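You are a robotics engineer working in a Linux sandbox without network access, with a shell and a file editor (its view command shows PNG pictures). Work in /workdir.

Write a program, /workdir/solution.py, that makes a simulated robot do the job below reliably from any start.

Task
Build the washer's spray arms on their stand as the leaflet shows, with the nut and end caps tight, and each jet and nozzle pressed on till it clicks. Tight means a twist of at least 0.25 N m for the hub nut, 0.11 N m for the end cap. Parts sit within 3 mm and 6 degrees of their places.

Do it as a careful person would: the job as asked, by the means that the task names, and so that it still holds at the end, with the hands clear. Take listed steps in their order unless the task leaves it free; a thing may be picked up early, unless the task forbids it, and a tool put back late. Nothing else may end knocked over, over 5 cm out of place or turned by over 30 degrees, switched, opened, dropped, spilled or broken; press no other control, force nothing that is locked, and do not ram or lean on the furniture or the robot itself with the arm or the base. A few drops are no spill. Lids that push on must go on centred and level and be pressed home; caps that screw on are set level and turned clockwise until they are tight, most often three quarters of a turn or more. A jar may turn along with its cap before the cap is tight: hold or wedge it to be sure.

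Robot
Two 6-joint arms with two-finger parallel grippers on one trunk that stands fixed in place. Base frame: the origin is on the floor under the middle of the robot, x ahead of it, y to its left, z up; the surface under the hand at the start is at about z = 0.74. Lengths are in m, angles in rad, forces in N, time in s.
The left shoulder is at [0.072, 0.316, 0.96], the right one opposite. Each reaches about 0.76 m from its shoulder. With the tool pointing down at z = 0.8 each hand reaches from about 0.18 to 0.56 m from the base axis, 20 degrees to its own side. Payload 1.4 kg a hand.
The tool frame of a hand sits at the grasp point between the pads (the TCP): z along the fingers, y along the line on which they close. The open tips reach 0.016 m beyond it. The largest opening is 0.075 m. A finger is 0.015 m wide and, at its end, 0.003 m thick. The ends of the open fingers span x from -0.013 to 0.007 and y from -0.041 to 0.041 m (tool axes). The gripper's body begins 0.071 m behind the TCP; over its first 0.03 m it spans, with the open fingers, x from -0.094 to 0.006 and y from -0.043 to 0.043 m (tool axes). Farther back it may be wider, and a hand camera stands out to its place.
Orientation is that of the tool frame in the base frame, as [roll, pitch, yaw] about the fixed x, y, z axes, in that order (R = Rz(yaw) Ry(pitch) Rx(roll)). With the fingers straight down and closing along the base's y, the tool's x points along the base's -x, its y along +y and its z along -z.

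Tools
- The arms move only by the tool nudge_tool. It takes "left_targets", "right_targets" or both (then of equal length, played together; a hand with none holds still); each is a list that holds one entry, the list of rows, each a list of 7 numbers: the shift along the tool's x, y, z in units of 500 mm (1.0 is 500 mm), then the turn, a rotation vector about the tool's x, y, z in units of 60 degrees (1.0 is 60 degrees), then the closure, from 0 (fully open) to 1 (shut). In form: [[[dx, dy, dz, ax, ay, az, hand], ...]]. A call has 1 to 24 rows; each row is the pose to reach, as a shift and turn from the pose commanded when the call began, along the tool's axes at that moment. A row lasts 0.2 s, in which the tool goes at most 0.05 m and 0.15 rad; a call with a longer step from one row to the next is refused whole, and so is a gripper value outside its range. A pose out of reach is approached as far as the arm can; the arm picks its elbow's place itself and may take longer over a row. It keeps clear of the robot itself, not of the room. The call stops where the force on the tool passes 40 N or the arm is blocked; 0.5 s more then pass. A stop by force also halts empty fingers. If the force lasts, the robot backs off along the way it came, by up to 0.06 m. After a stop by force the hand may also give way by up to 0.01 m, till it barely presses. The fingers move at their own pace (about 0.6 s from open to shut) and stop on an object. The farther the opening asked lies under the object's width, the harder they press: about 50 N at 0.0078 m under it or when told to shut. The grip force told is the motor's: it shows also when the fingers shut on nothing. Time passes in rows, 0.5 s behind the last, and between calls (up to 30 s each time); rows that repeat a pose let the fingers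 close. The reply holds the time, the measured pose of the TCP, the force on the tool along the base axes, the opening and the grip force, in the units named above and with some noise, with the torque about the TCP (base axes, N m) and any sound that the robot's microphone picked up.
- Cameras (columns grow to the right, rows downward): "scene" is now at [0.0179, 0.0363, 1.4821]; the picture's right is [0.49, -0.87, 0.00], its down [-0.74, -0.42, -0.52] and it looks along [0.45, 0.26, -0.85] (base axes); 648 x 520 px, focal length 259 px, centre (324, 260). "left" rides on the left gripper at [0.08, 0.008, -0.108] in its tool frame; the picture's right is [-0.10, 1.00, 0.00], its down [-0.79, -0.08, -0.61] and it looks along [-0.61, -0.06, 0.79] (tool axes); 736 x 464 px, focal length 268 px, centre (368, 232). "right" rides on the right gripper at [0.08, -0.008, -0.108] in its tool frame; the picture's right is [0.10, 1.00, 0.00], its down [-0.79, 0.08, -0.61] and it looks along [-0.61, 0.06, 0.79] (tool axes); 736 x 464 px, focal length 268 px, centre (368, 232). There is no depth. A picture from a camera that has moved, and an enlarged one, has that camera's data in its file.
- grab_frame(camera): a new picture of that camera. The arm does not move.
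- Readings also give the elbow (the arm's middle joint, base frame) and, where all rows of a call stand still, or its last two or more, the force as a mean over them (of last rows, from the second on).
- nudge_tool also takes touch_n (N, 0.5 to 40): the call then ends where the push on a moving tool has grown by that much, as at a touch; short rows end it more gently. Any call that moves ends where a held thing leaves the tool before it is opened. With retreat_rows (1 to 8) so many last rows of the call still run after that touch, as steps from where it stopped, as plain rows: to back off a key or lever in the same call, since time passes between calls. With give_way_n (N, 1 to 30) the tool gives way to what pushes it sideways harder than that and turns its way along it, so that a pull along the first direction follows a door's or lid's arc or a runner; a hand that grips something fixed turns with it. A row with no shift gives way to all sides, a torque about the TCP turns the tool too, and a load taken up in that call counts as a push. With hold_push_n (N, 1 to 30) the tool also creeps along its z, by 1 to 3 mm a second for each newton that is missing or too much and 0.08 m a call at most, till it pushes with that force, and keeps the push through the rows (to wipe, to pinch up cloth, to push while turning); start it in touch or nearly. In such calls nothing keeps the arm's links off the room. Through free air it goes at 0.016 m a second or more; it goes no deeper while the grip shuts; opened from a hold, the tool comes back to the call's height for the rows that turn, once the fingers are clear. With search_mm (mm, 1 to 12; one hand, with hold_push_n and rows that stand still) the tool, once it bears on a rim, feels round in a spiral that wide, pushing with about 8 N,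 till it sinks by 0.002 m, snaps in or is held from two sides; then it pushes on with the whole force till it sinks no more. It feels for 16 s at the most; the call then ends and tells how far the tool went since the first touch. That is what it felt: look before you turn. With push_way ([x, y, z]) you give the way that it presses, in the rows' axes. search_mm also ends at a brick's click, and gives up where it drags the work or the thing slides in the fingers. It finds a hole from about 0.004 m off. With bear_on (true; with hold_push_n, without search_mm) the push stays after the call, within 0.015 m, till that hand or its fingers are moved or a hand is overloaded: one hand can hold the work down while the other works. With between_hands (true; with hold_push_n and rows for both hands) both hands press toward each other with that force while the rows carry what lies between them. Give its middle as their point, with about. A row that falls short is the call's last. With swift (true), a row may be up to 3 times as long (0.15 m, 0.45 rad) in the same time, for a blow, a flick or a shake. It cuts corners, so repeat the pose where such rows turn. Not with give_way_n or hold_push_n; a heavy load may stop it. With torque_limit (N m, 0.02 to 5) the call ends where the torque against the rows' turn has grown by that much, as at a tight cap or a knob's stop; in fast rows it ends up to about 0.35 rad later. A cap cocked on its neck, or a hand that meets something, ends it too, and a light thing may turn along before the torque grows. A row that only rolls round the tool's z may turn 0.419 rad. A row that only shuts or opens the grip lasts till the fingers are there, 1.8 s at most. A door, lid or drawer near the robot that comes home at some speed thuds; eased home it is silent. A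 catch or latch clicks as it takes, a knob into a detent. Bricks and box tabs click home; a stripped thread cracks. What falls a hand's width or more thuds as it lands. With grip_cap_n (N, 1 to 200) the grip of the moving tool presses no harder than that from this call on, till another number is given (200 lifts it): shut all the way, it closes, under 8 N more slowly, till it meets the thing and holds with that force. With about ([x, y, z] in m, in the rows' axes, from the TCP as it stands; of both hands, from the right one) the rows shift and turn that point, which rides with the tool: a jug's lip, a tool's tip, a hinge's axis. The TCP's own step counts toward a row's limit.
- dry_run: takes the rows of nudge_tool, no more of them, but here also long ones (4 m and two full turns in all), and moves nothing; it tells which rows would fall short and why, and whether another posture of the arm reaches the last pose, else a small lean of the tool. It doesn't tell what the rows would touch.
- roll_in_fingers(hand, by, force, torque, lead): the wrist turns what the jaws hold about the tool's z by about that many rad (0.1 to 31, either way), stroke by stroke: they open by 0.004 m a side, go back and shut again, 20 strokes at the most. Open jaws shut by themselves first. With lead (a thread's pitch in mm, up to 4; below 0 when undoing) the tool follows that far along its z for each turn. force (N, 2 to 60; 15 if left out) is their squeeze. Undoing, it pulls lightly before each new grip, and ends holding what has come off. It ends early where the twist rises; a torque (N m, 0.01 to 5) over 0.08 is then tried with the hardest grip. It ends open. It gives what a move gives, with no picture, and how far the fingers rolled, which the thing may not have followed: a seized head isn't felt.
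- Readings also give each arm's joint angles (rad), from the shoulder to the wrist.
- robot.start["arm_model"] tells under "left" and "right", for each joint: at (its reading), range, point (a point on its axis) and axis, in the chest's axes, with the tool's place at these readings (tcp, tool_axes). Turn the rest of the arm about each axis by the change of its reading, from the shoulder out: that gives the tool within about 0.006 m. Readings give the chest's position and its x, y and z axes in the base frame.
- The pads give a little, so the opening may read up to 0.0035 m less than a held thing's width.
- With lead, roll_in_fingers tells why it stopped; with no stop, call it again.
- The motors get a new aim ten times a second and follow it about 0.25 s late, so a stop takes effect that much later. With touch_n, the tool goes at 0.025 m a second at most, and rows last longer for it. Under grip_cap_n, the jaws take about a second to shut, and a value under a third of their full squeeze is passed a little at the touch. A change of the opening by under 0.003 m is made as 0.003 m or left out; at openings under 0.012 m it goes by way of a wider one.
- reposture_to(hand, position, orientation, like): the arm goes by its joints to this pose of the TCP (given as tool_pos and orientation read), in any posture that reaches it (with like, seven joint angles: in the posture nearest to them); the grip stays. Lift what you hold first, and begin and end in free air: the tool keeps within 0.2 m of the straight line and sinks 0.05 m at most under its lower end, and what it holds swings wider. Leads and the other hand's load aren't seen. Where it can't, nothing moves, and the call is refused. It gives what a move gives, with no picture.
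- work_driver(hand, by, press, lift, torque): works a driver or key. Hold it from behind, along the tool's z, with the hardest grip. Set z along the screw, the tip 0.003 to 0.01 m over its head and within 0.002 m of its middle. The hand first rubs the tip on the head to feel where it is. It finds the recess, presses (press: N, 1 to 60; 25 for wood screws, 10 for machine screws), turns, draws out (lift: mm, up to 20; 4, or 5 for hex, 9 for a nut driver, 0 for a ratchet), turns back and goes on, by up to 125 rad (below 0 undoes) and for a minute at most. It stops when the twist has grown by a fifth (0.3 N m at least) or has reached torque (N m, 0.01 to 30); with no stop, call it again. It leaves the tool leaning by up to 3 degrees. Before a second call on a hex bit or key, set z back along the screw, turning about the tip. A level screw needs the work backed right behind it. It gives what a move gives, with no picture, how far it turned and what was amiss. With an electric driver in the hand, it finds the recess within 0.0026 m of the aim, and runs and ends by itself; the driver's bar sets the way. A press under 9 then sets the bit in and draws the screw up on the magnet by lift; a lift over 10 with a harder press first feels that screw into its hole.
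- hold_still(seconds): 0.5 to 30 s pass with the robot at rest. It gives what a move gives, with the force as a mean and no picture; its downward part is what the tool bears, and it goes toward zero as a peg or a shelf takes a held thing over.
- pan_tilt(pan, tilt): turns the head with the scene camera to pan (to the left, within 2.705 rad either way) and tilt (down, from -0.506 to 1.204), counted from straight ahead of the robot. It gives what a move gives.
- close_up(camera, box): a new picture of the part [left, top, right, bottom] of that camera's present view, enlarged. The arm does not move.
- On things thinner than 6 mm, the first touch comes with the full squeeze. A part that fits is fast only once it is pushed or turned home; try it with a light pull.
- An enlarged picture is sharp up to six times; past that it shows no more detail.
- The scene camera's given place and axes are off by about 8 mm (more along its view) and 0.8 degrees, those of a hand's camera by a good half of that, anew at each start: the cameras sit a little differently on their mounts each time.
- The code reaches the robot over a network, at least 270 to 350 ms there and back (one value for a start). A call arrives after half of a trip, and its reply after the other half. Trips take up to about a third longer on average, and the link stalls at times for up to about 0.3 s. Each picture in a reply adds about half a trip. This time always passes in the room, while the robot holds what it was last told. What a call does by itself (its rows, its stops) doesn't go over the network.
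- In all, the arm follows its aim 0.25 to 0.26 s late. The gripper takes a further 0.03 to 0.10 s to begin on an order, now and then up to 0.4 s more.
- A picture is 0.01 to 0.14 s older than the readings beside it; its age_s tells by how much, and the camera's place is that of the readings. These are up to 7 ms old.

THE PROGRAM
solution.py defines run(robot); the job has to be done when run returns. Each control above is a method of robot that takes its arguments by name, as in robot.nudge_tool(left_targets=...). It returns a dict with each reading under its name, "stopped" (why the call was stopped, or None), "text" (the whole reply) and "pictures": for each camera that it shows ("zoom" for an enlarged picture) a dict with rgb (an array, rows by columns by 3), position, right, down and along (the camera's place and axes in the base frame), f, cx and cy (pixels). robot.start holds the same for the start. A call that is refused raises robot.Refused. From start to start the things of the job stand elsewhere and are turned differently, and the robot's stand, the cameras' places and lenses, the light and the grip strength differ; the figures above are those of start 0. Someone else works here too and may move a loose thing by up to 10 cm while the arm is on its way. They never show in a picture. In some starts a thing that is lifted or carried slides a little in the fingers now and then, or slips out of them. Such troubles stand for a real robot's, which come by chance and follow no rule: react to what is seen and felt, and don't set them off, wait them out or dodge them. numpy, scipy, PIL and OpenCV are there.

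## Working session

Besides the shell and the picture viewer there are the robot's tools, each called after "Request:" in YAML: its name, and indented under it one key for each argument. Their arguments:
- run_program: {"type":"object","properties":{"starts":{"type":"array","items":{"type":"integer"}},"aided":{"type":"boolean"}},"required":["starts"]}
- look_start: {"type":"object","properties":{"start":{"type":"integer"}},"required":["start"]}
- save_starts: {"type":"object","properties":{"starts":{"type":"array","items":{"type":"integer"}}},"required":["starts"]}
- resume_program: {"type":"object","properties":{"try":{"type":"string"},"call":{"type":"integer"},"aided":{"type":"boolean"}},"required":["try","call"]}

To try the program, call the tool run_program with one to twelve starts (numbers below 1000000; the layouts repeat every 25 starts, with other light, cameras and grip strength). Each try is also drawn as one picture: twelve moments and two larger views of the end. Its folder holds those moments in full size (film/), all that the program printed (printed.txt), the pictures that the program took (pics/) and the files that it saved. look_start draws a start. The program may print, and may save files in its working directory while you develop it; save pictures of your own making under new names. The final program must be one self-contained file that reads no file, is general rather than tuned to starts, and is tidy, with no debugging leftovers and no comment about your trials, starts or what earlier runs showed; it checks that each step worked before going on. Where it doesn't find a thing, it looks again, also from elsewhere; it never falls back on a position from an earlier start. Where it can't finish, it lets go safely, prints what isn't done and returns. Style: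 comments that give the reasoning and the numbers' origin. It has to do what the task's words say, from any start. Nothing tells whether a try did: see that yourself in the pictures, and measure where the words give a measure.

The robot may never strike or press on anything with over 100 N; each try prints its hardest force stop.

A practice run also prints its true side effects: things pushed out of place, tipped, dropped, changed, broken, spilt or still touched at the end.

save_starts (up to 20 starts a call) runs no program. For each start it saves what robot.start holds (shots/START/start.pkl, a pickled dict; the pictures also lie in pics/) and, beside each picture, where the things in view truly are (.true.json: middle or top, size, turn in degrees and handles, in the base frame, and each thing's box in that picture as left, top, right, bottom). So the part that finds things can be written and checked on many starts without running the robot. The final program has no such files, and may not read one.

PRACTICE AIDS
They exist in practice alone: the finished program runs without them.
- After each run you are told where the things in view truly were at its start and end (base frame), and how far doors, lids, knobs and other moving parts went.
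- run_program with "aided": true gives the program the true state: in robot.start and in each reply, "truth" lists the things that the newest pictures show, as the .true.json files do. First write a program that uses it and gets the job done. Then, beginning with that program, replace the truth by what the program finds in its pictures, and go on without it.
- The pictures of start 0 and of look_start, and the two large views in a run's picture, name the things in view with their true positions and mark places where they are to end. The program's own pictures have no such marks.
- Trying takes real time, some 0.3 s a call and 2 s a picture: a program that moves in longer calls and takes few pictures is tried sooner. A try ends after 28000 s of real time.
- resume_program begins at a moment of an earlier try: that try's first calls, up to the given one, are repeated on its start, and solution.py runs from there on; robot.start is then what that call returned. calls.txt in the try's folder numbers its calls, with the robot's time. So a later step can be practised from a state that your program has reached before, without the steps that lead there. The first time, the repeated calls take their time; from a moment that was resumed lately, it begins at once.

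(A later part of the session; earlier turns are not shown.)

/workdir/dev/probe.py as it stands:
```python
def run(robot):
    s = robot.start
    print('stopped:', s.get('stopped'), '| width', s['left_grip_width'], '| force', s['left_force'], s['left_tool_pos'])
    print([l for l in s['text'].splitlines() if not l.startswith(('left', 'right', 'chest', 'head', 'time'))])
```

Request:
resume_program:
  try: "057_start116"
  call: 304

```text
start 116: the program ran to its end; ended at 629 s after 0 calls; force stops 0; side effects: none; picture: runs/070_start116/film.png
truly, at the start (base frame, m): arm stand middle [0.552, 0.101, 0.802], turned 45.0 degrees; bearing ring middle [0.628, 0.51, 0.752], turned 31.0 degrees; wash arm middle [0.545, 0.34, 0.772], turned 0.0 degrees; arm spacer middle [0.481, -0.315, 0.755], turned -112.0 degrees; rinse arm middle [0.545, -0.12, 0.768], turned 0.0 degrees; thrust washer middle [0.505, -0.25, 0.76], turned -90.0 degrees; hub nut middle [0.357, -0.091, 0.753], turned 47.0 degrees; end cap middle [0.409, 0.496, 0.757], turned 89.0 degrees; end cap middle [0.475, 0.47, 0.757], turned -90.0 degrees; wash jet middle [0.371, 0.437, 0.757], turned 145.0 degrees; wash jet middle [0.47, 0.405, 0.757], turned -90.0 degrees; wash jet middle [0.53, 0.405, 0.757], turned -90.0 degrees; wash jet middle [0.486, 0.544, 0.749], turned -180.0 degrees; rinse nozzle middle [0.36, -0.28, 0.747], turned 91.0 degrees; rinse nozzle middle [0.47, -0.18, 0.757], turned -90.0 degrees; rinse nozzle middle [0.558, -0.201, 0.757], turned -136.0 degrees
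truly, at the end (base frame, m): arm stand middle [0.371, 0.129, 0.802], turned 55.0 degrees; bearing ring middle [0.37, 0.128, 0.784], turned 44.0 degrees; wash arm middle [0.37, 0.129, 0.804], turned 55.0 degrees; arm spacer middle [0.37, 0.128, 0.818], turned 17.0 degrees; rinse arm middle [0.371, 0.129, 0.839], turned -35.0 degrees; thrust washer middle [0.371, 0.129, 0.844], turned -10.0 degrees; hub nut middle [0.357, -0.084, 0.751], turned 47.0 degrees; end cap middle [0.409, 0.496, 0.757], turned 89.0 degrees; end cap middle [0.475, 0.47, 0.757], turned -90.0 degrees; wash jet middle [0.371, 0.437, 0.757], turned 145.0 degrees; wash jet middle [0.47, 0.405, 0.757], turned -90.0 degrees; wash jet middle [0.53, 0.405, 0.757], turned -90.0 degrees; wash jet middle [0.486, 0.544, 0.749], turned -180.0 degrees; rinse nozzle middle [0.36, -0.28, 0.747], turned 91.0 degrees; rinse nozzle middle [0.47, -0.18, 0.757], turned -90.0 degrees; rinse nozzle middle [0.558, -0.201, 0.757], turned -136.0 degrees
stopped: stopped in row 7 (left hand): the held thing left the tool; the commanded pose is now the measured one | width 0.0 | force [0.5, -0.1, 0.2] [0.3557, -0.0915, 0.8072]
['stopped in row 7 (left hand): the held thing left the tool; the commanded pose is now the measured one']
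```

Request:
resume_program:
  try: "056_start110"
  call: 133

```text
start 110: the program ran to its end; ended at 303 s after 0 calls; force stops 0; side effects: none; picture: runs/071_start110/film.png
truly, at the start (base frame, m): arm stand middle [0.463, 0.146, 0.802], turned 18.0 degrees; bearing ring middle [0.643, 0.547, 0.752], turned -105.0 degrees; wash arm middle [0.545, 0.39, 0.772], turned 0.0 degrees; arm spacer middle [0.729, -0.158, 0.755], turned -141.0 degrees; rinse arm middle [0.545, -0.07, 0.768], turned 0.0 degrees; thrust washer middle [0.505, -0.2, 0.76], turned -90.0 degrees; hub nut middle [0.343, -0.078, 0.75], turned -6.0 degrees; end cap middle [0.224, 0.411, 0.75], turned 1.0 degrees; end cap middle [0.475, 0.52, 0.757], turned -90.0 degrees; wash jet middle [0.253, 0.469, 0.749], turned -170.0 degrees; wash jet middle [0.47, 0.455, 0.757], turned -90.0 degrees; wash jet middle [0.53, 0.455, 0.757], turned -90.0 degrees; wash jet middle [0.567, 0.618, 0.749], turned 81.0 degrees; rinse nozzle middle [0.442, -0.026, 0.749], turned -173.0 degrees; rinse nozzle middle [0.492, -0.159, 0.757], turned -71.0 degrees; rinse nozzle middle [0.526, -0.245, 0.757], turned -24.0 degrees
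truly, at the end (base frame, m): arm stand middle [0.381, 0.206, 0.802], turned 33.0 degrees; bearing ring middle [0.381, 0.207, 0.784], turned -91.0 degrees; wash arm middle [0.547, 0.389, 0.772], turned 1.0 degrees; arm spacer middle [0.729, -0.158, 0.755], turned -141.0 degrees; rinse arm middle [0.545, -0.07, 0.768], turned 0.0 degrees; thrust washer middle [0.505, -0.2, 0.76], turned -90.0 degrees; hub nut middle [0.343, -0.078, 0.75], turned -6.0 degrees; end cap middle [0.224, 0.411, 0.75], turned 1.0 degrees; end cap middle [0.475, 0.52, 0.757], turned -90.0 degrees; wash jet middle [0.253, 0.469, 0.749], turned -170.0 degrees; wash jet middle [0.47, 0.455, 0.757], turned -90.0 degrees; wash jet middle [0.53, 0.455, 0.757], turned -90.0 degrees; wash jet middle [0.567, 0.618, 0.749], turned 81.0 degrees; rinse nozzle middle [0.442, -0.026, 0.749], turned -173.0 degrees; rinse nozzle middle [0.492, -0.159, 0.757], turned -71.0 degrees; rinse nozzle middle [0.526, -0.245, 0.757], turned -24.0 degrees
stopped: stopped in row 7 (left hand): the held thing left the tool; the commanded pose is now the measured one | width 0.0 | force [0.6, -0.2, -0.5] [0.5512, 0.3923, 0.8325]
['stopped in row 7 (left hand): the held thing left the tool; the commanded pose is now the measured one']
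```

Request:
resume_program:
  try: "056_start100"
  call: 213

```text
start 100: the program ran to its end; ended at 451 s after 0 calls; force stops 0; side effects: none; picture: runs/072_start100/film.png
truly, at the start (base frame, m): arm stand middle [0.564, 0.246, 0.802], turned -66.0 degrees; bearing ring middle [0.684, 0.632, 0.751], turned 154.0 degrees; wash arm middle [0.545, 0.44, 0.772], turned 0.0 degrees; arm spacer middle [0.619, -0.202, 0.757], turned -57.0 degrees; rinse arm middle [0.56, 0.019, 0.761], turned -160.0 degrees; thrust washer middle [0.505, -0.15, 0.76], turned -90.0 degrees; hub nut middle [0.349, -0.016, 0.75], turned -38.0 degrees; end cap middle [0.238, 0.489, 0.75], turned 28.0 degrees; end cap middle [0.475, 0.57, 0.757], turned -90.0 degrees; wash jet middle [0.23, 0.557, 0.749], turned -111.0 degrees; wash jet middle [0.47, 0.505, 0.757], turned -90.0 degrees; wash jet middle [0.522, 0.392, 0.749], turned -176.0 degrees; wash jet middle [0.516, 0.585, 0.757], turned 127.0 degrees; rinse nozzle middle [0.251, -0.136, 0.749], turned 10.0 degrees; rinse nozzle middle [0.487, -0.088, 0.757], turned 125.0 degrees; rinse nozzle middle [0.52, -0.105, 0.757], turned -124.0 degrees
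truly, at the end (base frame, m): arm stand middle [0.38, 0.208, 0.802], turned -75.0 degrees; bearing ring middle [0.379, 0.207, 0.784], turned 149.0 degrees; wash arm middle [0.38, 0.208, 0.804], turned -76.0 degrees; arm spacer middle [0.381, 0.207, 0.818], turned -14.0 degrees; rinse arm middle [0.557, 0.022, 0.761], turned -160.0 degrees; thrust washer middle [0.505, -0.15, 0.76], turned -90.0 degrees; hub nut middle [0.349, -0.016, 0.75], turned -38.0 degrees; end cap middle [0.238, 0.489, 0.75], turned 28.0 degrees; end cap middle [0.475, 0.57, 0.757], turned -90.0 degrees; wash jet middle [0.23, 0.557, 0.749], turned -111.0 degrees; wash jet middle [0.47, 0.505, 0.757], turned -90.0 degrees; wash jet middle [0.522, 0.392, 0.749], turned -176.0 degrees; wash jet middle [0.516, 0.585, 0.757], turned 127.0 degrees; rinse nozzle middle [0.251, -0.136, 0.749], turned 10.0 degrees; rinse nozzle middle [0.487, -0.088, 0.757], turned 125.0 degrees; rinse nozzle middle [0.52, -0.105, 0.757], turned -125.0 degrees
stopped: stopped in row 6 (left hand): the held thing left the tool; the commanded pose is now the measured one | width 0.0 | force [-0.7, 0.0, -0.3] [0.5577, 0.0161, 0.8192]
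['stopped in row 6 (left hand): the held thing left the tool; the commanded pose is now the measured one']
```

```bash
cd /workdir; cp solution.py dev/probe.py; cp dev/final_v2.py solution.py; cmp solution.py runs/057_start123/solution.py && echo restored
```

```text
restored
```

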